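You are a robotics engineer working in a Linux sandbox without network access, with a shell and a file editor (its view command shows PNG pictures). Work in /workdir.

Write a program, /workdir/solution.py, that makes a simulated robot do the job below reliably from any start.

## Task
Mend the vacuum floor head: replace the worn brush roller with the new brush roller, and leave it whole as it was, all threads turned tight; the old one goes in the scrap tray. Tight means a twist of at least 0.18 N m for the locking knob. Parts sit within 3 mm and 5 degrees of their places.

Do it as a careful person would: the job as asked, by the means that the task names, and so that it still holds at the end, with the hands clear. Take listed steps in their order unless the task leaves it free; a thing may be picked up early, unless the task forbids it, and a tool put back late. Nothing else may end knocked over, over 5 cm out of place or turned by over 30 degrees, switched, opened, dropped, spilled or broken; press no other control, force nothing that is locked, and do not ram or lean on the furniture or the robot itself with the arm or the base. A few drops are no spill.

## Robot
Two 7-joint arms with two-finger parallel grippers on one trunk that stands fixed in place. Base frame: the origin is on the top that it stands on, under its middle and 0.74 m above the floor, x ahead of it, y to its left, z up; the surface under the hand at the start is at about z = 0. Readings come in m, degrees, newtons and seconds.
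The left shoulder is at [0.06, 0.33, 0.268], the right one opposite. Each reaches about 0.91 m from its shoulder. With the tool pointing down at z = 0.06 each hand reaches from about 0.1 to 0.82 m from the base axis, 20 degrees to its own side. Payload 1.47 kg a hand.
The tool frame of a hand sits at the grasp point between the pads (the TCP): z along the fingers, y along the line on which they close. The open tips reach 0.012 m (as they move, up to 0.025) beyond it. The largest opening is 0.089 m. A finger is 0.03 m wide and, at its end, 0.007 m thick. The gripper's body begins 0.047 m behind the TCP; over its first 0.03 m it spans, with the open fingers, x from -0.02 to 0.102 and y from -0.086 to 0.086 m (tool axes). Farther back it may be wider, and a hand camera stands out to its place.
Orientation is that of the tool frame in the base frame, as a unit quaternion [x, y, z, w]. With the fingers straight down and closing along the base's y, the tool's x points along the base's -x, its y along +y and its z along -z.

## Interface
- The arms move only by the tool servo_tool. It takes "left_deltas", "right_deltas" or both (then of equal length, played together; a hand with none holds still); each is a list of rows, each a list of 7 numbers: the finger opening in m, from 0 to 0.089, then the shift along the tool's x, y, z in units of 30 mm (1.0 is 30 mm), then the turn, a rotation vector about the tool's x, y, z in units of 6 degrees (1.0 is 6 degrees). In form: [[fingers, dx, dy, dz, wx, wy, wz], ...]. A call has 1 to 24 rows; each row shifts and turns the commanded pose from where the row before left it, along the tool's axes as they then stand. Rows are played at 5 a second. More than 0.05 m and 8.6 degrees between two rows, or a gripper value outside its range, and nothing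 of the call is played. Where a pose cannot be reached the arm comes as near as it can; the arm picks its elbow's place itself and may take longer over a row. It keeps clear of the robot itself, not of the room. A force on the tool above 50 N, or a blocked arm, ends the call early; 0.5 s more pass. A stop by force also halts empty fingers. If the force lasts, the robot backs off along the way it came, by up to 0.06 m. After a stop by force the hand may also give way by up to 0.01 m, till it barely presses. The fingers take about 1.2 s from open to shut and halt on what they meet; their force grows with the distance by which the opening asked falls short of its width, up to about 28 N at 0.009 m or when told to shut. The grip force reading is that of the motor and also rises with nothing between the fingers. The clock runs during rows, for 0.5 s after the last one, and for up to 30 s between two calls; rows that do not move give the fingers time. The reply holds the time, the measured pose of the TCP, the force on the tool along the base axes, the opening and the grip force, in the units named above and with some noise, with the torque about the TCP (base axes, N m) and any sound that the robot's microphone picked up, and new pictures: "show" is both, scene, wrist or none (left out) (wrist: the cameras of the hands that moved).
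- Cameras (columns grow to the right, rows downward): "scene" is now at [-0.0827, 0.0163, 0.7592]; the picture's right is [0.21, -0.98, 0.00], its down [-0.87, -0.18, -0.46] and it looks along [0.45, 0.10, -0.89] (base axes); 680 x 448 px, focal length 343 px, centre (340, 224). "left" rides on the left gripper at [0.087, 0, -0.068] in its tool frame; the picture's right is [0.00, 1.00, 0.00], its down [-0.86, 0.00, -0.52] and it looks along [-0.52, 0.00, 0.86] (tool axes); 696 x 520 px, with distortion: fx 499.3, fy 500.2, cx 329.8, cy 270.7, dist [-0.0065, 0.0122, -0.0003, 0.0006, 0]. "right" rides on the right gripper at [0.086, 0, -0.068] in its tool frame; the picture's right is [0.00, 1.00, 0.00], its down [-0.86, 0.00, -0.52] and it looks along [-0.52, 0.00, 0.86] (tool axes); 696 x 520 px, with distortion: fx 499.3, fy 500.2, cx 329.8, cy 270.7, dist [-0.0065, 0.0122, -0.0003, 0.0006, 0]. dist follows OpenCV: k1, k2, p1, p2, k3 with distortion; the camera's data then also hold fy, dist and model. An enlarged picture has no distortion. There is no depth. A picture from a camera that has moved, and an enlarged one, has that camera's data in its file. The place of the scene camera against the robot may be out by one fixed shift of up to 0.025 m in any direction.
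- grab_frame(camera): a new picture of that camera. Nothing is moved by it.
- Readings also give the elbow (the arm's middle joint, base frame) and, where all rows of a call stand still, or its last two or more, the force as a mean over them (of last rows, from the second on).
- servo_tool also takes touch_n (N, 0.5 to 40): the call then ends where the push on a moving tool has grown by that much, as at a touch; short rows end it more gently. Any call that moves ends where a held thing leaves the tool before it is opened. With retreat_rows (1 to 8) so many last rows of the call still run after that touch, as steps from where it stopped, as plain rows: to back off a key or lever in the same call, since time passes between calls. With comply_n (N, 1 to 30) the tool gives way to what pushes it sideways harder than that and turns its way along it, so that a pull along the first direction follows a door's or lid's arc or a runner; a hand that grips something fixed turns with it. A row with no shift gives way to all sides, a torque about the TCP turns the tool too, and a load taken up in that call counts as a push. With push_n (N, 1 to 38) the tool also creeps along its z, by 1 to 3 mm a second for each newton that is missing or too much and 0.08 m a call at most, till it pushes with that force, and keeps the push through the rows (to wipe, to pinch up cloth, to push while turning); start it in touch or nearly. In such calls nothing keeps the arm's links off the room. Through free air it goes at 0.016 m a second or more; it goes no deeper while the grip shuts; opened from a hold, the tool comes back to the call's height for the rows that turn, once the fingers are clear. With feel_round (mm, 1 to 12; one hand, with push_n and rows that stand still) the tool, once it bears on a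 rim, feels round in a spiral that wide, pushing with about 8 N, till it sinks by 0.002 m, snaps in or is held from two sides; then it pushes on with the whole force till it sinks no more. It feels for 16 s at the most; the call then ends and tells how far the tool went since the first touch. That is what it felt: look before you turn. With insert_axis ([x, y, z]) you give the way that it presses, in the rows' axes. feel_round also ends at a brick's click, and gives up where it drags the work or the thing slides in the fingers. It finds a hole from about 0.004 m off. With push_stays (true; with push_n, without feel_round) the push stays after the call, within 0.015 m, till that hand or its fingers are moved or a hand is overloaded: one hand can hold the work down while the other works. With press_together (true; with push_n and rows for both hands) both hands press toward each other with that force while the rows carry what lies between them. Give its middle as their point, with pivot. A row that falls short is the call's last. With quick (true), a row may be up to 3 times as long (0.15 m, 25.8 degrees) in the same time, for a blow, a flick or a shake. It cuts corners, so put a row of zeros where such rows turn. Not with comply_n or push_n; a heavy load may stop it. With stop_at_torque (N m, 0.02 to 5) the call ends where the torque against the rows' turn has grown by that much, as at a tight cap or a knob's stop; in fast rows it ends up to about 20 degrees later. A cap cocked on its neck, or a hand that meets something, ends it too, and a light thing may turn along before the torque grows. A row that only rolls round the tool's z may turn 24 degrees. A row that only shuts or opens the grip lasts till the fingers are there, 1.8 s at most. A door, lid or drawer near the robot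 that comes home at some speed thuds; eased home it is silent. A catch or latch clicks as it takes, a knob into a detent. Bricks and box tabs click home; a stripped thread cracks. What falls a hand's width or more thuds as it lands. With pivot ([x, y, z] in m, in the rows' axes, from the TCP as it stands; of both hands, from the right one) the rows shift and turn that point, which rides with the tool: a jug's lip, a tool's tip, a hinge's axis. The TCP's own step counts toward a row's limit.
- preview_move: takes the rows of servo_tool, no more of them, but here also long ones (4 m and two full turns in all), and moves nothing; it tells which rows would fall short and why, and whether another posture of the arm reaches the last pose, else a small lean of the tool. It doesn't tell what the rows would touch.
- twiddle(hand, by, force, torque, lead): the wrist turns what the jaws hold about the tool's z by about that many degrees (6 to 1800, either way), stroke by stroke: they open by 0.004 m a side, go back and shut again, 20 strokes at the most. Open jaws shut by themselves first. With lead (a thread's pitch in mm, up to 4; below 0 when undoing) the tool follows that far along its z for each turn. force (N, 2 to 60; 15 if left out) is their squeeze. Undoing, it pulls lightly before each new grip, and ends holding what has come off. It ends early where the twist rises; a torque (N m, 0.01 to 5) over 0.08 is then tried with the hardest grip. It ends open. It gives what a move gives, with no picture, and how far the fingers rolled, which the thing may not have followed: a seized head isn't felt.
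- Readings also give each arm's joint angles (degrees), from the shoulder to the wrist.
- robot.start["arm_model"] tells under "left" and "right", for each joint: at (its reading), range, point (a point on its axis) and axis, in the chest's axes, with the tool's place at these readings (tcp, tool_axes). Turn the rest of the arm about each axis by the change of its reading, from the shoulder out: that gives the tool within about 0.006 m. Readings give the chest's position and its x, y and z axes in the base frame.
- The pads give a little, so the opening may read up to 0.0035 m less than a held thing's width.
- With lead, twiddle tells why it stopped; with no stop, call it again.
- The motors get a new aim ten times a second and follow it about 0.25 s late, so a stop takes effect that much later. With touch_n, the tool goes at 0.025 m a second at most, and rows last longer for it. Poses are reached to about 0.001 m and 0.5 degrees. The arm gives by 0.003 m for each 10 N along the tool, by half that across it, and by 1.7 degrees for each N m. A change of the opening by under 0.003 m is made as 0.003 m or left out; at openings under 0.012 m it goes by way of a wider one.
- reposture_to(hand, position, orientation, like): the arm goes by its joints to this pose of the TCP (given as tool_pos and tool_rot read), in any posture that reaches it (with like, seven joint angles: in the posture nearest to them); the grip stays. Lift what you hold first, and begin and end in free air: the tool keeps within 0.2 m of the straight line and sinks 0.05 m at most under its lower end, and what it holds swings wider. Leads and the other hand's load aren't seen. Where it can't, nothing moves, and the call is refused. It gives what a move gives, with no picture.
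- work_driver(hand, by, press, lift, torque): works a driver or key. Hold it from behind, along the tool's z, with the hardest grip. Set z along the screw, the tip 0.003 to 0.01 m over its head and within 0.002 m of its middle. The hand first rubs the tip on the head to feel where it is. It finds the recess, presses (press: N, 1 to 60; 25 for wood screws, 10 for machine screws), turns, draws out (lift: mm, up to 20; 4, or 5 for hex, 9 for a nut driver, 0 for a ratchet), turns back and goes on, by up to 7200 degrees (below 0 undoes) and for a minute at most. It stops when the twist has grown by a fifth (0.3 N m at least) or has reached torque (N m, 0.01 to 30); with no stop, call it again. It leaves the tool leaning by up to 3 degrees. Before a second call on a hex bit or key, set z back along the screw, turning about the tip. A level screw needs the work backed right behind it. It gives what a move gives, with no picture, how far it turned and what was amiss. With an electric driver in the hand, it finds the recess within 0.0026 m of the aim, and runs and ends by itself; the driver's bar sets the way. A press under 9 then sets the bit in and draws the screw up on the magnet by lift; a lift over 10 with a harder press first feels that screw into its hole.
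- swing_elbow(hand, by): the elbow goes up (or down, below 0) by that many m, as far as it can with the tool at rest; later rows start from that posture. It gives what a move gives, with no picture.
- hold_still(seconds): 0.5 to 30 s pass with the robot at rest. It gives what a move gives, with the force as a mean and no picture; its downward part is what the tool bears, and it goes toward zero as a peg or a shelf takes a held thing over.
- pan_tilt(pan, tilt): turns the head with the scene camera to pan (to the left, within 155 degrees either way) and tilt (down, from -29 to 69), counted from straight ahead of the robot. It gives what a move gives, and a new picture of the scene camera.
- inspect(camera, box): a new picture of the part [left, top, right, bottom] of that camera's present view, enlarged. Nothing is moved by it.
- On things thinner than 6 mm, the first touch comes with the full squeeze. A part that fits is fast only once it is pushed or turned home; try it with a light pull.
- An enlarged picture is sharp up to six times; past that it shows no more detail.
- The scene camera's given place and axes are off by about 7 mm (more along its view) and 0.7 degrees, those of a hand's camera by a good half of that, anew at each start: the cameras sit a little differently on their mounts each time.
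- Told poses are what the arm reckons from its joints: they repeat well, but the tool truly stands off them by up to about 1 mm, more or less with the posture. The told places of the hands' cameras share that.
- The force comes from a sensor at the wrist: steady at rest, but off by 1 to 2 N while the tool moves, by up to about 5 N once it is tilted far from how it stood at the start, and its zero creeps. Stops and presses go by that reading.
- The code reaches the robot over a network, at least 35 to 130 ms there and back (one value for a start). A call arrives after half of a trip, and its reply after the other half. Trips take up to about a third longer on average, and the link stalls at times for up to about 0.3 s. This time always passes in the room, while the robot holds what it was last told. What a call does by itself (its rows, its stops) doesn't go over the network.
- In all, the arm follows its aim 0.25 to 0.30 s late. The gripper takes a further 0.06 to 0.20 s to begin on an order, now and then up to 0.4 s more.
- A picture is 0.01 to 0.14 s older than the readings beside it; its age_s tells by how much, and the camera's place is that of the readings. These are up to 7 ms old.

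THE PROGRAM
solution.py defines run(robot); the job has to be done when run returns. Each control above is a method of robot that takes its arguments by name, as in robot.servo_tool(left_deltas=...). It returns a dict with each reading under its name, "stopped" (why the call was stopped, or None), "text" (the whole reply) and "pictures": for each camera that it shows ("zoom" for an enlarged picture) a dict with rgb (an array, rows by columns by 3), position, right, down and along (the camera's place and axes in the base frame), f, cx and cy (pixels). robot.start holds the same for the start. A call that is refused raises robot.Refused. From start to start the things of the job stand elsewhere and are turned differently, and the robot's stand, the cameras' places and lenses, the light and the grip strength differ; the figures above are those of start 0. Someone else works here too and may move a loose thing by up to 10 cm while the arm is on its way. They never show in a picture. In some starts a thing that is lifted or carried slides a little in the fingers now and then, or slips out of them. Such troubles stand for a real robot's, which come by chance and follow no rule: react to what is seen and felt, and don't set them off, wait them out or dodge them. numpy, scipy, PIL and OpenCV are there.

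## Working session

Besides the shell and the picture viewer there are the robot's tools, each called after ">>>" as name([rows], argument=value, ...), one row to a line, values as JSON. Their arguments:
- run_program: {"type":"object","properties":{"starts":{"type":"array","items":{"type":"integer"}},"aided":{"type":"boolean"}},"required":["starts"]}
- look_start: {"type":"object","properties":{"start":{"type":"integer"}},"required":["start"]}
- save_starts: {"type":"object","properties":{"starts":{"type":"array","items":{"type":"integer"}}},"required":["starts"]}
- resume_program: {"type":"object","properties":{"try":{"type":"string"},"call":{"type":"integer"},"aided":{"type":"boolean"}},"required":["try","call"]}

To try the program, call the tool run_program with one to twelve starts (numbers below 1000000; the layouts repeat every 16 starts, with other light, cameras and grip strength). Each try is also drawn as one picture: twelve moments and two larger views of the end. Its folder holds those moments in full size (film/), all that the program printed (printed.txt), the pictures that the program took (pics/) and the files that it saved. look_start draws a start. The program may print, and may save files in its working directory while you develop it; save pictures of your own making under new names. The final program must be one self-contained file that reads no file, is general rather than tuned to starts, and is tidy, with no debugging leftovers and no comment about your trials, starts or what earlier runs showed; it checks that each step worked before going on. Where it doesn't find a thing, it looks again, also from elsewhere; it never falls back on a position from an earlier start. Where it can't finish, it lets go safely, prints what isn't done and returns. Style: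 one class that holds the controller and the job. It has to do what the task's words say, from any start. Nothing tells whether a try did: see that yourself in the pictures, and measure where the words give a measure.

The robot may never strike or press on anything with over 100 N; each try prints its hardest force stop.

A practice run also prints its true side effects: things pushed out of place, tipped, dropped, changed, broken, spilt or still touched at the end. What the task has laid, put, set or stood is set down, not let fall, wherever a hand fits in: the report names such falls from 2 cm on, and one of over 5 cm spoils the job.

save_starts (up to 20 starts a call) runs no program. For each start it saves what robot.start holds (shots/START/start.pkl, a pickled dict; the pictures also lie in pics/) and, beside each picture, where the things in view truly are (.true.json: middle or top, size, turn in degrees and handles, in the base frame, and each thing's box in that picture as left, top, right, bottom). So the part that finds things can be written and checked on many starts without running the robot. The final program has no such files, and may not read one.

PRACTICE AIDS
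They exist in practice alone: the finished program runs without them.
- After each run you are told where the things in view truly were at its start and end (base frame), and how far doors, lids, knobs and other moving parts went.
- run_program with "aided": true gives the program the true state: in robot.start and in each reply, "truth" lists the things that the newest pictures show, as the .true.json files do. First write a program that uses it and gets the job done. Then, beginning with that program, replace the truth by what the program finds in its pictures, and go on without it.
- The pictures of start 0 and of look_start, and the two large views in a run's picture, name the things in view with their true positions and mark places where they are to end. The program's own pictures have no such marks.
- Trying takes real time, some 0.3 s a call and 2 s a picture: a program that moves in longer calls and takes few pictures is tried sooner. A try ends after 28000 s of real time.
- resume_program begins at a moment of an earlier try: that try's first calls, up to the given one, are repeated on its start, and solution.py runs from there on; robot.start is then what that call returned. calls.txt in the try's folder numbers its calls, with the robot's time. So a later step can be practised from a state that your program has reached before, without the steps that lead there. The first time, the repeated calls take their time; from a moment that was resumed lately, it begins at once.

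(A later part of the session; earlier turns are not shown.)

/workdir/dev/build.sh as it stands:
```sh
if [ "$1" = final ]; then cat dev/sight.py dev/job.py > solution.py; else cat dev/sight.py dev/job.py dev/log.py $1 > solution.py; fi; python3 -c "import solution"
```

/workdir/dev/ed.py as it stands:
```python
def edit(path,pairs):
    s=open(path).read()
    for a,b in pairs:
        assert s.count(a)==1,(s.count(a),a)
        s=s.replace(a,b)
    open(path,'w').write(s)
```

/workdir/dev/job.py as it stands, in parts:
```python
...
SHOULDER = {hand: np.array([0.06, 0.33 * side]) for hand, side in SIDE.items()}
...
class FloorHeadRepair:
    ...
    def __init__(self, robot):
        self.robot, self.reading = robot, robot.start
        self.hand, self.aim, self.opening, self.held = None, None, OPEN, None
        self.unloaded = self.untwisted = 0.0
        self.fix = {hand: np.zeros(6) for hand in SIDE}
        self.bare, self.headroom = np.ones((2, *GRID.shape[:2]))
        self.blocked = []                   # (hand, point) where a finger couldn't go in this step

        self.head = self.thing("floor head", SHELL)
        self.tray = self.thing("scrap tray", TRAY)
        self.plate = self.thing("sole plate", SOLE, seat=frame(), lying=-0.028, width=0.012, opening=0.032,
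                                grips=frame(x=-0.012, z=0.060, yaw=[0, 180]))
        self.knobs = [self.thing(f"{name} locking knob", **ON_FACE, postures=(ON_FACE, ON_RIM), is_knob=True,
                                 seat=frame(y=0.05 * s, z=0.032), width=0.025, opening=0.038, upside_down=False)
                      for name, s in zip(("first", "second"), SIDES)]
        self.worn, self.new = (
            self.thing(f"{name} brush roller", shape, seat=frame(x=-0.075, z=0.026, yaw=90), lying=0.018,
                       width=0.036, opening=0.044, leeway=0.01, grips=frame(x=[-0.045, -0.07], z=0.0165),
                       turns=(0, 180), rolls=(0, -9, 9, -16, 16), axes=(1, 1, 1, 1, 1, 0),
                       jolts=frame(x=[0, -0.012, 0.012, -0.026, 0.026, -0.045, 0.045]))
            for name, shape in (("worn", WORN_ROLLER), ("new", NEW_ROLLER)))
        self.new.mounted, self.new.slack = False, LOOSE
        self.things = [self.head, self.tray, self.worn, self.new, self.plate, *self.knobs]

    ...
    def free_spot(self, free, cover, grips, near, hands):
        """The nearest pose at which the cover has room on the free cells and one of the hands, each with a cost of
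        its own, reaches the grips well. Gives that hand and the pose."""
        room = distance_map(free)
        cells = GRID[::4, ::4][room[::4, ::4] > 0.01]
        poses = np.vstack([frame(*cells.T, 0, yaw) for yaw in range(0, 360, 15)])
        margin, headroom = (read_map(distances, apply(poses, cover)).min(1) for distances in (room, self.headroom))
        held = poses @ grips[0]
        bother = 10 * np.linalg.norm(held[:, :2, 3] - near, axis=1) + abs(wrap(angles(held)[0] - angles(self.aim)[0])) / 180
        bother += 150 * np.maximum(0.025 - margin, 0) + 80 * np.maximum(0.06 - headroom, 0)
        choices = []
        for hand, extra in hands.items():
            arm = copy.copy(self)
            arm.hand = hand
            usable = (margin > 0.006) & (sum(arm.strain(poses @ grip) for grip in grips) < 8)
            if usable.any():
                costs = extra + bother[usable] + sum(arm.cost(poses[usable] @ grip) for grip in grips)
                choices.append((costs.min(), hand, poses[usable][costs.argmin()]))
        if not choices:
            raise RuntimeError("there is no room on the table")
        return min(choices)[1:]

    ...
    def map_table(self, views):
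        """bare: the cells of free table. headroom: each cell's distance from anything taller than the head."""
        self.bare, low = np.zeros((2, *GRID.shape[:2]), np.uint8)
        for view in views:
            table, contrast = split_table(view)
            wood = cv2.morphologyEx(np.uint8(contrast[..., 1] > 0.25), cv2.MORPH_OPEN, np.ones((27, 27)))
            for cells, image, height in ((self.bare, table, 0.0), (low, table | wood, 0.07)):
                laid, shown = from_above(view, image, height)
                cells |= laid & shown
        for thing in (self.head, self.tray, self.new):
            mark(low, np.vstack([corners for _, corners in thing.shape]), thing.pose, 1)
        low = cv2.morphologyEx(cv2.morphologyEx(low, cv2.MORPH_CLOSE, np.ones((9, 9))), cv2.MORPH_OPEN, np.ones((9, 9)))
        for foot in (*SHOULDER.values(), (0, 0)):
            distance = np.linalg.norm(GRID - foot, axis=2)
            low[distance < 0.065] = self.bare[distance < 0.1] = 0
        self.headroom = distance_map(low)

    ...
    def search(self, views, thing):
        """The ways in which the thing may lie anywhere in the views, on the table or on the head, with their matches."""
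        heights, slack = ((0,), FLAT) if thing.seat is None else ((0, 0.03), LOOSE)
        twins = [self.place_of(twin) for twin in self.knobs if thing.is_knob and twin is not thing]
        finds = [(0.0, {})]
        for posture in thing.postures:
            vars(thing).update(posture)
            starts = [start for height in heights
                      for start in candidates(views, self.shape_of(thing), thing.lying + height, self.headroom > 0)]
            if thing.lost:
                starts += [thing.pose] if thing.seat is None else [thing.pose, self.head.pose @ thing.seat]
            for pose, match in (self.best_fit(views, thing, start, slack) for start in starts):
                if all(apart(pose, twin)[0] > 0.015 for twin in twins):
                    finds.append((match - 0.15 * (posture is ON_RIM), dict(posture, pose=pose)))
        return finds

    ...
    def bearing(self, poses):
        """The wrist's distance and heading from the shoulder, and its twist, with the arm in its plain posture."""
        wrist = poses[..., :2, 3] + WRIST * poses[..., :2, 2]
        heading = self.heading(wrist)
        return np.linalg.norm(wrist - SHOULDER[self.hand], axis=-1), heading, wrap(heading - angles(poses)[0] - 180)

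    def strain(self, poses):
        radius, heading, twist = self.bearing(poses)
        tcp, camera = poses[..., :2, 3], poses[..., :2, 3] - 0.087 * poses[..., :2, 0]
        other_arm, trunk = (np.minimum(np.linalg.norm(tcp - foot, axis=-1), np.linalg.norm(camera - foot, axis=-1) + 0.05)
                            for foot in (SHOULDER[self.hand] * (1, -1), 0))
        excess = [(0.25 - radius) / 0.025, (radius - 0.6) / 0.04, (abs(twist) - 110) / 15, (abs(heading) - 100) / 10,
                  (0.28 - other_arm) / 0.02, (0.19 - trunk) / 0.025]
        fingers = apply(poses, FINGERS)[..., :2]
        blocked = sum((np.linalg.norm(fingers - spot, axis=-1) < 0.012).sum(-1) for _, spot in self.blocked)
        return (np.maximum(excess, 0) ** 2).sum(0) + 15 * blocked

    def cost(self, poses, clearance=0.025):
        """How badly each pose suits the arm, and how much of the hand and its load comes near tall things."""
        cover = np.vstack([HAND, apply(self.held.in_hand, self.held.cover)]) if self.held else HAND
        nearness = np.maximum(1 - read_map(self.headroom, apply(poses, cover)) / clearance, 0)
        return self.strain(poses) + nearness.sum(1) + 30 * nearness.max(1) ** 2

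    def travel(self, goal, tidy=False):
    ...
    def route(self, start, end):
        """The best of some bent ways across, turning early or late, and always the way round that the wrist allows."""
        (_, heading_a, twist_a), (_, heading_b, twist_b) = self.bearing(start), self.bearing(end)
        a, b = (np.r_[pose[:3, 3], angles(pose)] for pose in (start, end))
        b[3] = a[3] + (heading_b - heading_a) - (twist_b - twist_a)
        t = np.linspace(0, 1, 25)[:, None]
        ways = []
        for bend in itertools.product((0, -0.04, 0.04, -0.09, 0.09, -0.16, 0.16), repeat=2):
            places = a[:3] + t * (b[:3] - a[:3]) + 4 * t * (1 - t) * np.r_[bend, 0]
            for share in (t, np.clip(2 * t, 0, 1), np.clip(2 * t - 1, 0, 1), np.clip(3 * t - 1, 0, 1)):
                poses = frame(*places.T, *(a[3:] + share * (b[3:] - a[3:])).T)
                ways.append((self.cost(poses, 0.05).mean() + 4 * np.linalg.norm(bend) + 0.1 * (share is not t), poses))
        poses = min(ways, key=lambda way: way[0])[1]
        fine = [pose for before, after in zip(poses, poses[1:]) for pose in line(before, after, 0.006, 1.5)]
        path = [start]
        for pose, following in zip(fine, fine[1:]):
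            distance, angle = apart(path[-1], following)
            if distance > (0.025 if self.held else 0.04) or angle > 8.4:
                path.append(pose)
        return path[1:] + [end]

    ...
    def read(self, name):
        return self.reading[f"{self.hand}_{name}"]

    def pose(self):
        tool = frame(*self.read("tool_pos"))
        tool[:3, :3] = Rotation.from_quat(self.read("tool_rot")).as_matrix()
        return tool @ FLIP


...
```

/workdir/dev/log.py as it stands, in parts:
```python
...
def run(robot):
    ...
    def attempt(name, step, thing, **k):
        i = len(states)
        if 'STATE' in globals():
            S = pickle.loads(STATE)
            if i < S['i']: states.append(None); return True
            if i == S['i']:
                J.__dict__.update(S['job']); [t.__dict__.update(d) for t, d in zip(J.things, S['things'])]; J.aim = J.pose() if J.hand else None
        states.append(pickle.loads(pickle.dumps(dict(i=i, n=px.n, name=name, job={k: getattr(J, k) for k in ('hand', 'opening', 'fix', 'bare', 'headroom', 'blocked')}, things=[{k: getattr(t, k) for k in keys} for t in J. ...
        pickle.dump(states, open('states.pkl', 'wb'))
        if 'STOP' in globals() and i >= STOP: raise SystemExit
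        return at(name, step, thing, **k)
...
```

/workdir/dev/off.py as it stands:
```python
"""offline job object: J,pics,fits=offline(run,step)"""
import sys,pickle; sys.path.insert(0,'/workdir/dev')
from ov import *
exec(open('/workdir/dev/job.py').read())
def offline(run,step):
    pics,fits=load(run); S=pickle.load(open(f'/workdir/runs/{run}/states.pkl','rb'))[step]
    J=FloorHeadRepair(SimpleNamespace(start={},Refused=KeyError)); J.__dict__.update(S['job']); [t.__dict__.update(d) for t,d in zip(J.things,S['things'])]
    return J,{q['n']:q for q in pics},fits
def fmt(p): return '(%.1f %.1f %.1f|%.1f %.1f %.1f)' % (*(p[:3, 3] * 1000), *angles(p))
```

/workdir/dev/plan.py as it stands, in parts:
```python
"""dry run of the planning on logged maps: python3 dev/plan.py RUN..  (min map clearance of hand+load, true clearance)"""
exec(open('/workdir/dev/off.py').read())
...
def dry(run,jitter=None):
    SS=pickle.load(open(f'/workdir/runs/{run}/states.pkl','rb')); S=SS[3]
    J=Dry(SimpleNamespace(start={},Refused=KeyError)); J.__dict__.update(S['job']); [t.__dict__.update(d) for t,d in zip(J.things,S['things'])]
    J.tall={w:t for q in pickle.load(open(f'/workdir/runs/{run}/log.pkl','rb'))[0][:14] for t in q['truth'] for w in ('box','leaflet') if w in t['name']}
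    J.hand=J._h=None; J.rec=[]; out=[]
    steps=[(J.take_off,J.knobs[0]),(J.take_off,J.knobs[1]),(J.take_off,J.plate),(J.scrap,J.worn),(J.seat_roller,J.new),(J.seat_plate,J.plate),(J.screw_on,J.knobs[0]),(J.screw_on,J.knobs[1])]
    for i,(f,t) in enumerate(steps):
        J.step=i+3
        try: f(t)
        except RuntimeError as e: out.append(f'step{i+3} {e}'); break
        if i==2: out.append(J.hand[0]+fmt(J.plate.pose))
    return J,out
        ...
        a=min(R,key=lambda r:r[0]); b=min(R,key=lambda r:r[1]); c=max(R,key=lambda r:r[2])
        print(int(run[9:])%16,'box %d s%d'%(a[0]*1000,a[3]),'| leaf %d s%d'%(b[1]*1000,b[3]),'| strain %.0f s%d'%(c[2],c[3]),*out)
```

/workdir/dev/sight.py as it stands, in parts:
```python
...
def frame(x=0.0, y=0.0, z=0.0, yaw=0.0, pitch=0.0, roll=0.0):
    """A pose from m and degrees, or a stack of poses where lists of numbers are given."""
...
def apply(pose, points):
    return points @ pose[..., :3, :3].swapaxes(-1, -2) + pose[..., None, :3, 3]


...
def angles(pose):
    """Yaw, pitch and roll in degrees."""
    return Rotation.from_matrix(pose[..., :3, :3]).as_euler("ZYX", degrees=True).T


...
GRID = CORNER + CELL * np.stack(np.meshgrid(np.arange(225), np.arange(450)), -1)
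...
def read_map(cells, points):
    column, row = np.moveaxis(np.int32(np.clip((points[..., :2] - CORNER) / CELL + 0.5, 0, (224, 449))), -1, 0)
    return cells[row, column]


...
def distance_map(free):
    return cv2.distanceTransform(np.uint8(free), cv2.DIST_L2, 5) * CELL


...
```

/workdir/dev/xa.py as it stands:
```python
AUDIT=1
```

View /tmp/a.png

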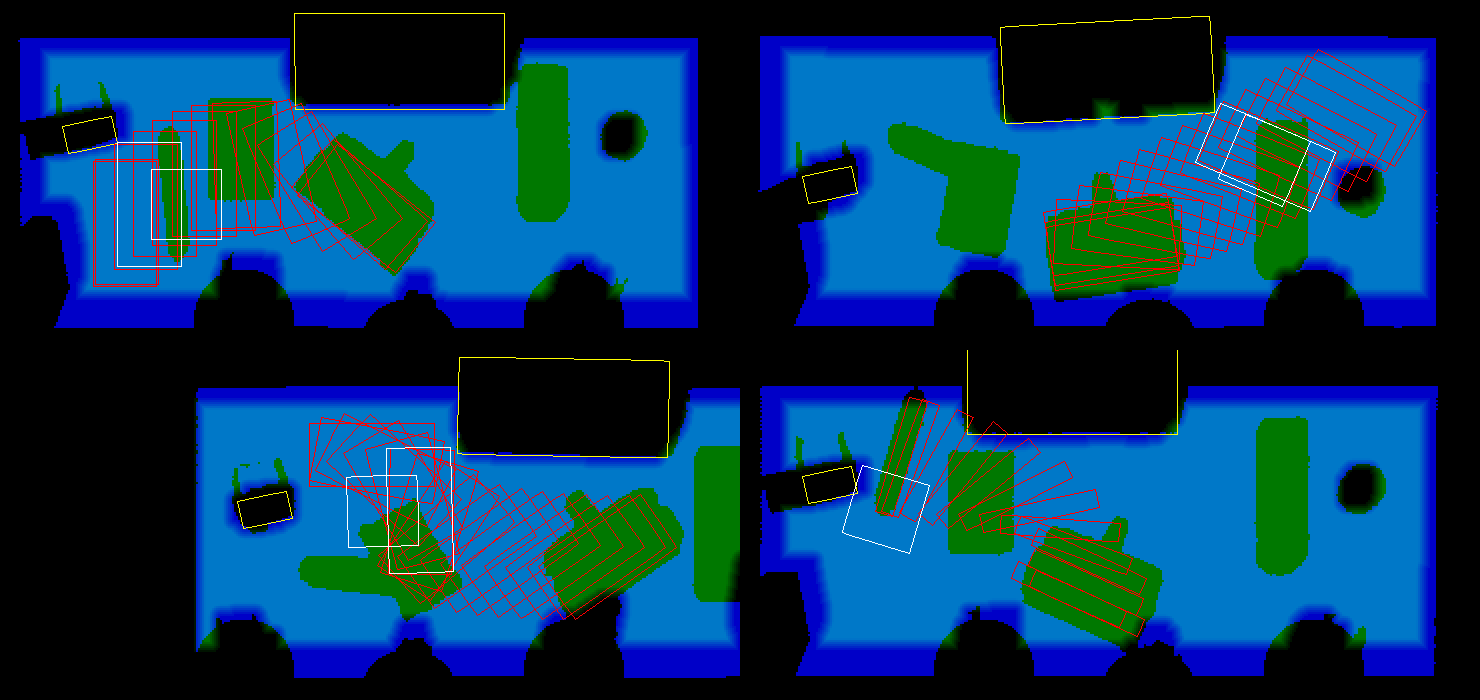

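```bash
cd /workdir && python3 - <<'E'
exec(open('/workdir/dev/ed.py').read())
s=open('dev/job.py').read()
a=s.index('        """The best of some bent ways across'); b=s.index("        fine = [pose for before")
s=s[:a]+'''        """A way across that turns the way round that the wrist allows, and is bent bit by bit to keep clear."""
        (_, heading_a, twist_a), (_, heading_b, twist_b) = self.bearing(start), self.bearing(end)
        a, b = (np.r_[pose[:3, 3], angles(pose)] for pose in (start, end))
        b[3] = a[3] + (heading_b - heading_a) - (twist_b - twist_a)
        t, orders = np.linspace(0, 1, 25)[:, None], np.arange(1, 5)
        waves, sizes = np.sin(np.pi * t * orders) / orders, np.array([0.06, 0.06, 0, 30, 0, 0])
        bend, chance = np.zeros((len(orders), 6)), np.random.default_rng(0)
        for spread in np.geomspace(1, 0.08, 14):
            bends = np.r_[[bend], bend + spread * chance.normal(size=(60, *bend.shape)) * (sizes > 0)]
            ways = frame(*(a + t * (b - a) + waves @ bends * sizes).reshape(-1, 6).T)
            costs = self.cost(ways, 0.05).reshape(len(bends), -1).mean(1) + 0.08 * (bends ** 2).sum((1, 2))
            costs += 1000 * (abs(np.diff(self.bearing(ways)[2].reshape(len(bends), -1))) > 180).any(1)
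            bend, poses = bends[costs.argmin()], ways.reshape(len(bends), -1, 4, 4)[costs.argmin()]
'''+s[b:]
open('dev/job.py','w').write(s)
edit('dev/job.py',[
('''        self.bare, self.headroom = np.ones((2, *GRID.shape[:2]))''','''        self.bare, self.low, self.headroom = np.ones((3, *GRID.shape[:2]))'''),
('''        """bare: the cells of free table. headroom: each cell's distance from anything taller than the head."""''',
 '''        """bare: the cells of free table. low: those with nothing taller than the head. headroom: each cell's distance
        from anything taller."""'''),
('''        low = cv2.morphologyEx(cv2.morphologyEx(low, cv2.MORPH_CLOSE, np.ones((9, 9))), cv2.MORPH_OPEN, np.ones((9, 9)))
''','''        self.low = cv2.morphologyEx(cv2.morphologyEx(low, cv2.MORPH_CLOSE, np.ones((9, 9))), cv2.MORPH_OPEN, np.ones((9, 9)))
        top = cv2.fillConvexPoly(np.zeros_like(low), cv2.convexHull(cv2.findNonZero(self.low)), 1)
        clear = self.low | (1 - cv2.erode(top, np.ones((7, 7))))
'''),
('''            low[distance < 0.065] = self.bare[distance < 0.1] = 0
        self.headroom = distance_map(low)''','''            clear[distance < 0.065] = self.bare[distance < 0.1] = 0
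        self.headroom = distance_map(clear)'''),
('thing.lying + height, self.headroom > 0)','thing.lying + height, self.low)'),
])
edit('dev/plan.py',[("    J.hand=J._h=None;","""    if 'low' not in S['job']:
        J.low=np.uint8(J.headroom>0); top=cv2.fillConvexPoly(np.zeros_like(J.low),cv2.convexHull(cv2.findNonZero(J.low)),1); clear=J.low|(1-cv2.erode(top,np.ones((7,7))))
        for foot in (*SHOULDER.values(),(0,0)): clear[np.linalg.norm(GRID-foot,axis=2)<0.065]=0
        J.headroom=distance_map(clear)
    J.hand=J._h=None;""")])
edit('dev/log.py',[("'bare', 'headroom', 'blocked')","'bare', 'low', 'headroom', 'blocked')")])
E
L=($(cat dev/layouts.txt)); time (python3 dev/plan.py ${L[@]:0:8} > /tmp/p1 & python3 dev/plan.py ${L[@]:8} > /tmp/p2; wait); cat /tmp/p1 /tmp/p2
```

```text
0 box 27 s5 | leaf 68 s10 | strain 9 s7 l(236.0 492.0 -28.0|-75.0 0.0 0.0)
1 box 73 s7 | leaf 56 s4 | strain 5 s3 l(316.0 -164.0 -28.0|-90.0 0.0 0.0)
2 box 29 s7 | leaf 43 s6 | strain 13 s7 r(300.0 -180.0 -28.0|-75.0 0.0 0.0)
3 box 0 s5 | leaf 24 s5 | strain 5 s3 l(588.0 572.0 -28.0|0.0 0.0 0.0)
4 box 99 s7 | leaf 52 s5 | strain 5 s4 l(332.0 -164.0 -28.0|-90.0 0.0 0.0)
5 box 218 s7 | leaf 47 s5 | strain 18 s6 r(572.0 -452.0 -28.0|0.0 0.0 0.0)
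6 box 55 s7 | leaf 55 s5 | strain 13 s4 r(300.0 -100.0 -28.0|90.0 0.0 0.0)
7 box 82 s7 | leaf 15 s8 | strain 13 s7 r(588.0 -324.0 -28.0|0.0 0.0 0.0)
8 box 61 s7 | leaf 30 s8 | strain 6 s4 r(524.0 76.0 -28.0|15.0 0.0 0.0)
9 box 45 s7 | leaf 39 s7 | strain 13 s6 r(364.0 -84.0 -28.0|90.0 0.0 0.0)
10 box 53 s7 | leaf 27 s5 | strain 19 s6 r(236.0 -116.0 -28.0|90.0 0.0 0.0)
11 box 16 s8 | leaf 37 s8 | strain 15 s6 l(236.0 524.0 -28.0|-75.0 0.0 0.0)
12 box 67 s7 | leaf 46 s7 | strain 20 s10 r(316.0 -100.0 -28.0|75.0 0.0 0.0)
13 box 5 s5 | leaf 23 s8 | strain 15 s6 l(252.0 492.0 -28.0|-75.0 0.0 0.0)
14 box 30 s7 | leaf 21 s9 | strain 5 s3 r(588.0 -244.0 -28.0|0.0 0.0 0.0)
15 box 39 s7 | leaf 30 s5 | strain 18 s8 r(396.0 -180.0 -28.0|-90.0 0.0 0.0)
real	0m43.570s
user	1m19.294s
sys	0m5.399s
```

```bash
cd /workdir && python3 - <<'E'
exec(open('/workdir/dev/ed.py').read())
edit('dev/job.py',[
('''        bother += 150 * np.maximum(0.025 - margin, 0) + 80 * np.maximum(0.06 - headroom, 0)
''','''        passage = read_map(self.headroom, np.linspace(near, held[:, :2, 3], 12))
        bother += 150 * np.maximum(0.025 - margin, 0) + 80 * np.maximum(0.06 - headroom, 0)
        bother += 150 * np.maximum(1.5 * abs(cover).max() - passage, 0).mean(0)
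'''),
])
edit('dev/plan.py',[("""'| strain %.0f s%d'%(c[2],c[3]),""","""'| strain %.0f s%d'%(c[2],c[3]),c[4][0],fmt(c[6])[:-9],""")])
E
cat > dev/planall.sh <<'E'
L=($(cat dev/layouts.txt)); python3 dev/plan.py ${L[@]:0:8} > /tmp/p1 & python3 dev/plan.py ${L[@]:8} > /tmp/p2; wait; cat /tmp/p1 /tmp/p2
E
bash dev/planall.sh
```

```text
0 box 33 s5 | leaf 68 s10 | strain 9 s7 l (301.4 405.2 175.8|34.2 l(268.0 492.0 -28.0|-60.0 0.0 0.0)
1 box 73 s7 | leaf 56 s4 | strain 5 s3 l (400.0 45.6 112.5|-3.9 l(316.0 -164.0 -28.0|-90.0 0.0 0.0)
2 box 29 s7 | leaf 43 s6 | strain 13 s7 l (324.2 479.8 42.9|25.4 0 r(316.0 -180.0 -28.0|-75.0 0.0 0.0)
3 box 64 s7 | leaf 24 s5 | strain 5 s3 r (286.8 30.2 112.5|93.8 r(444.0 -180.0 -28.0|-105.0 0.0 0.0)
4 box 99 s7 | leaf 57 s9 | strain 6 s8 l (332.0 -80.0 82.0|-90.0 r(332.0 -68.0 -28.0|90.0 0.0 0.0)
5 box 218 s7 | leaf 33 s5 | strain 18 s6 r (122.7 105.7 190.0|-85.6 r(332.0 -68.0 -28.0|180.0 0.0 0.0)
6 box 55 s7 | leaf 43 s5 | strain 13 s4 r (190.9 150.5 67.5|38.8 r(556.0 -436.0 -28.0|-15.0 0.0 0.0)
7 box 82 s7 | leaf 45 s5 | strain 13 s7 l (162.9 134.5 190.0|-81.0 r(588.0 -436.0 -28.0|0.0 0.0 0.0)
8 box 54 s5 | leaf 28 s5 | strain 6 s4 r (294.6 -327.8 77.5|-35.5 r(508.0 92.0 -28.0|30.0 0.0 0.0)
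9 box 45 s7 | leaf 39 s7 | strain 13 s6 r (239.3 225.8 190.0|-114.6 r(364.0 -84.0 -28.0|90.0 0.0 0.0)
10 box 53 s7 | leaf 27 s5 | strain 19 s6 r (308.1 -308.1 120.0|0.2 r(236.0 -116.0 -28.0|90.0 0.0 0.0)
11 box 27 s8 | leaf 52 s6 | strain 15 s6 r (362.5 -262.3 110.0|0.4 l(252.0 524.0 -28.0|-75.0 0.0 0.0)
12 box 67 s7 | leaf 46 s7 | strain 12 s4 r (267.8 237.9 112.5|105.9 r(428.0 -100.0 -28.0|75.0 0.0 0.0)
13 box 26 s5 | leaf 43 s7 | strain 15 s6 r (352.3 -268.3 100.4|-0.2 l(300.0 476.0 -28.0|-30.0 0.0 0.0)
14 box 30 s7 | leaf 21 s9 | strain 5 s3 r (247.8 10.2 67.5|25.1 r(556.0 -420.0 -28.0|-15.0 0.0 0.0)
15 box 39 s7 | leaf 51 s5 | strain 18 s8 l (266.5 324.0 364.9|164.0  r(588.0 -388.0 -28.0|0.0 0.0 0.0)
```

```bash
cd /workdir && python3 - <<'E'
exec(open('/workdir/dev/ed.py').read())
edit('dev/job.py',[
('''        margin, headroom = (read_map(distances, apply(poses, cover)).min(1) for distances in (room, self.headroom))
''','''        margin, inside = (read_map(distances, apply(poses, cover)).min(1) for distances in (room, distance_map(self.low)))
'''),
('80 * np.maximum(0.06 - headroom, 0)','80 * np.maximum(0.06 - inside, 0)'),
('''(abs(twist) - 110) / 15, (abs(heading) - 100) / 10,
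                  (0.28''','''(abs(twist) - 110) / 15, (abs(twist) - 150) / 3,
                  (abs(heading) - 100) / 10, (0.28'''),
('30 * nearness.max(1) ** 2','20 * nearness.max(1) ** 2'),
])
E
bash dev/planall.sh
```

```text
0 box 30 s8 | leaf 68 s10 | strain 7 s7 l (302.5 403.5 182.9|34.2  l(284.0 492.0 -28.0|-60.0 0.0 0.0)
1 box 79 s7 | leaf 56 s4 | strain 5 s3 l (400.0 45.6 112.5|-3.9 l(316.0 -164.0 -28.0|-90.0 0.0 0.0)
2 box 29 s7 | leaf 43 s6 | strain 29 s7 l (301.7 469.1 167.6|25.4 0 r(316.0 -180.0 -28.0|-75.0 0.0 0.0)
3 box 76 s7 | leaf 24 s5 | strain 5 s3 r (286.8 30.2 112.5|93.8 r(444.0 -180.0 -28.0|-105.0 0.0 0.0)
4 box 99 s7 | leaf 52 s5 | strain 5 s4 l (354.4 159.7 67.5|-66.0 l(332.0 -164.0 -28.0|-90.0 0.0 0.0)
5 box 218 s7 | leaf 33 s5 | strain 18 s6 r (122.7 105.7 190.0|-85.6 r(332.0 -68.0 -28.0|180.0 0.0 0.0)
6 box 52 s7 | leaf 54 s5 | strain 13 s4 r (190.9 150.5 67.5|38.8 r(300.0 -100.0 -28.0|90.0 0.0 0.0)
7 box 82 s7 | leaf 46 s5 | strain 13 s6 r (166.0 114.7 181.9|-81.0 r(588.0 -436.0 -28.0|0.0 0.0 0.0)
8 box 61 s7 | leaf 28 s5 | strain 6 s4 r (294.6 -327.8 77.5|-35.5 r(508.0 76.0 -28.0|15.0 0.0 0.0)
9 box 45 s7 | leaf 39 s7 | strain 12 s6 r (228.9 203.1 190.0|-114.6 r(364.0 -84.0 -28.0|90.0 0.0 0.0)
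10 box 46 s7 | leaf 4 s6 | strain 17 s6 r (127.6 105.5 190.0|-85.5 r(236.0 -116.0 -28.0|90.0 0.0 0.0)
11 box 17 s8 | leaf 16 s6 | strain 5 s4 r (349.7 97.6 112.5|91.9 l(268.0 540.0 -28.0|-75.0 0.0 0.0)
12 box 70 s7 | leaf 46 s7 | strain 12 s4 r (267.8 237.9 112.5|105.9 r(396.0 -100.0 -28.0|90.0 0.0 0.0)
13 box 28 s5 | leaf 20 s6 | strain 5 s3 r (231.2 7.4 102.5|99.1 l(300.0 476.0 -28.0|-30.0 0.0 0.0)
14 box 30 s7 | leaf 21 s9 | strain 5 s3 r (247.8 10.2 67.5|25.1 r(556.0 -420.0 -28.0|-15.0 0.0 0.0)
15 box 39 s7 | leaf 27 s5 | strain 27 s7 l (156.0 115.2 72.7|-84.3 r(364.0 -180.0 -28.0|-90.0 0.0 0.0)
```

```bash
cd /workdir && python3 - <<'E'
exec(open('/workdir/dev/ed.py').read())
edit('dev/job.py',[
('''        nearness = np.maximum(1 - read_map(self.headroom, apply(poses, cover)) / clearance, 0)
        return self.strain(poses) + nearness.sum(1) + 20 * nearness.max(1) ** 2
''','''        lack = np.maximum(clearance - read_map(self.headroom, apply(poses, cover)), 0)
        return self.strain(poses) + lack.sum(1) / clearance + (lack.max(1) / 0.01) ** 2
'''),
])
E
bash dev/planall.sh
```

```text
0 box 31 s5 | leaf 68 s10 | strain 5 s3 r (277.5 15.6 112.5|93.8 l(284.0 492.0 -28.0|-60.0 0.0 0.0)
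1 box 73 s7 | leaf 56 s4 | strain 5 s3 l (400.0 45.6 112.5|-3.9 l(316.0 -164.0 -28.0|-90.0 0.0 0.0)
2 box 9 s7 | leaf 43 s6 | strain 5 s3 r (277.4 45.8 112.5|96.0 r(316.0 -180.0 -28.0|-75.0 0.0 0.0)
3 box 72 s7 | leaf 24 s5 | strain 5 s3 r (286.8 30.2 112.5|93.8 r(444.0 -180.0 -28.0|-105.0 0.0 0.0)
4 box 99 s7 | leaf 52 s5 | strain 5 s4 l (354.4 159.7 67.5|-66.0 l(332.0 -164.0 -28.0|-90.0 0.0 0.0)
5 box 218 s7 | leaf 33 s5 | strain 18 s6 r (122.7 105.7 190.0|-85.6 r(332.0 -68.0 -28.0|180.0 0.0 0.0)
6 box 55 s7 | leaf 54 s5 | strain 14 s10 r (190.9 150.5 120.0|39.5 r(300.0 -100.0 -28.0|90.0 0.0 0.0)
7 box 82 s7 | leaf 45 s5 | strain 13 s6 r (166.0 114.7 190.0|-81.0 r(588.0 -436.0 -28.0|0.0 0.0 0.0)
8 box 61 s7 | leaf 26 s5 | strain 6 s4 r (294.6 -327.8 77.5|-35.5 r(508.0 76.0 -28.0|15.0 0.0 0.0)
9 box 45 s7 | leaf 39 s7 | strain 12 s6 r (228.9 203.1 190.0|-114.6 r(364.0 -84.0 -28.0|90.0 0.0 0.0)
10 box 40 s7 | leaf 4 s6 | strain 17 s6 r (127.6 105.5 190.0|-85.5 r(236.0 -116.0 -28.0|90.0 0.0 0.0)
11 box 18 s8 | leaf 17 s6 | strain 5 s4 r (349.7 97.6 112.5|91.9 l(268.0 540.0 -28.0|-75.0 0.0 0.0)
12 box 70 s7 | leaf 46 s7 | strain 12 s4 r (267.8 237.9 112.5|105.9 r(396.0 -100.0 -28.0|90.0 0.0 0.0)
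13 box 28 s5 | leaf 20 s6 | strain 5 s3 r (231.2 7.4 102.5|99.1 l(300.0 476.0 -28.0|-30.0 0.0 0.0)
14 box 30 s7 | leaf 21 s9 | strain 5 s3 r (247.8 10.2 67.5|25.1 r(556.0 -420.0 -28.0|-15.0 0.0 0.0)
15 box 37 s7 | leaf 30 s5 | strain 16 s10 l (273.6 343.0 363.5|176.2  r(364.0 -180.0 -28.0|-90.0 0.0 0.0)
```

```bash
cd /workdir && cp dev/job.py dev/job_033.bak && sh dev/build.sh dev/xa.py && python3 -m pyflakes solution.py 2>/dev/null | head
```

```text
(no output)
```

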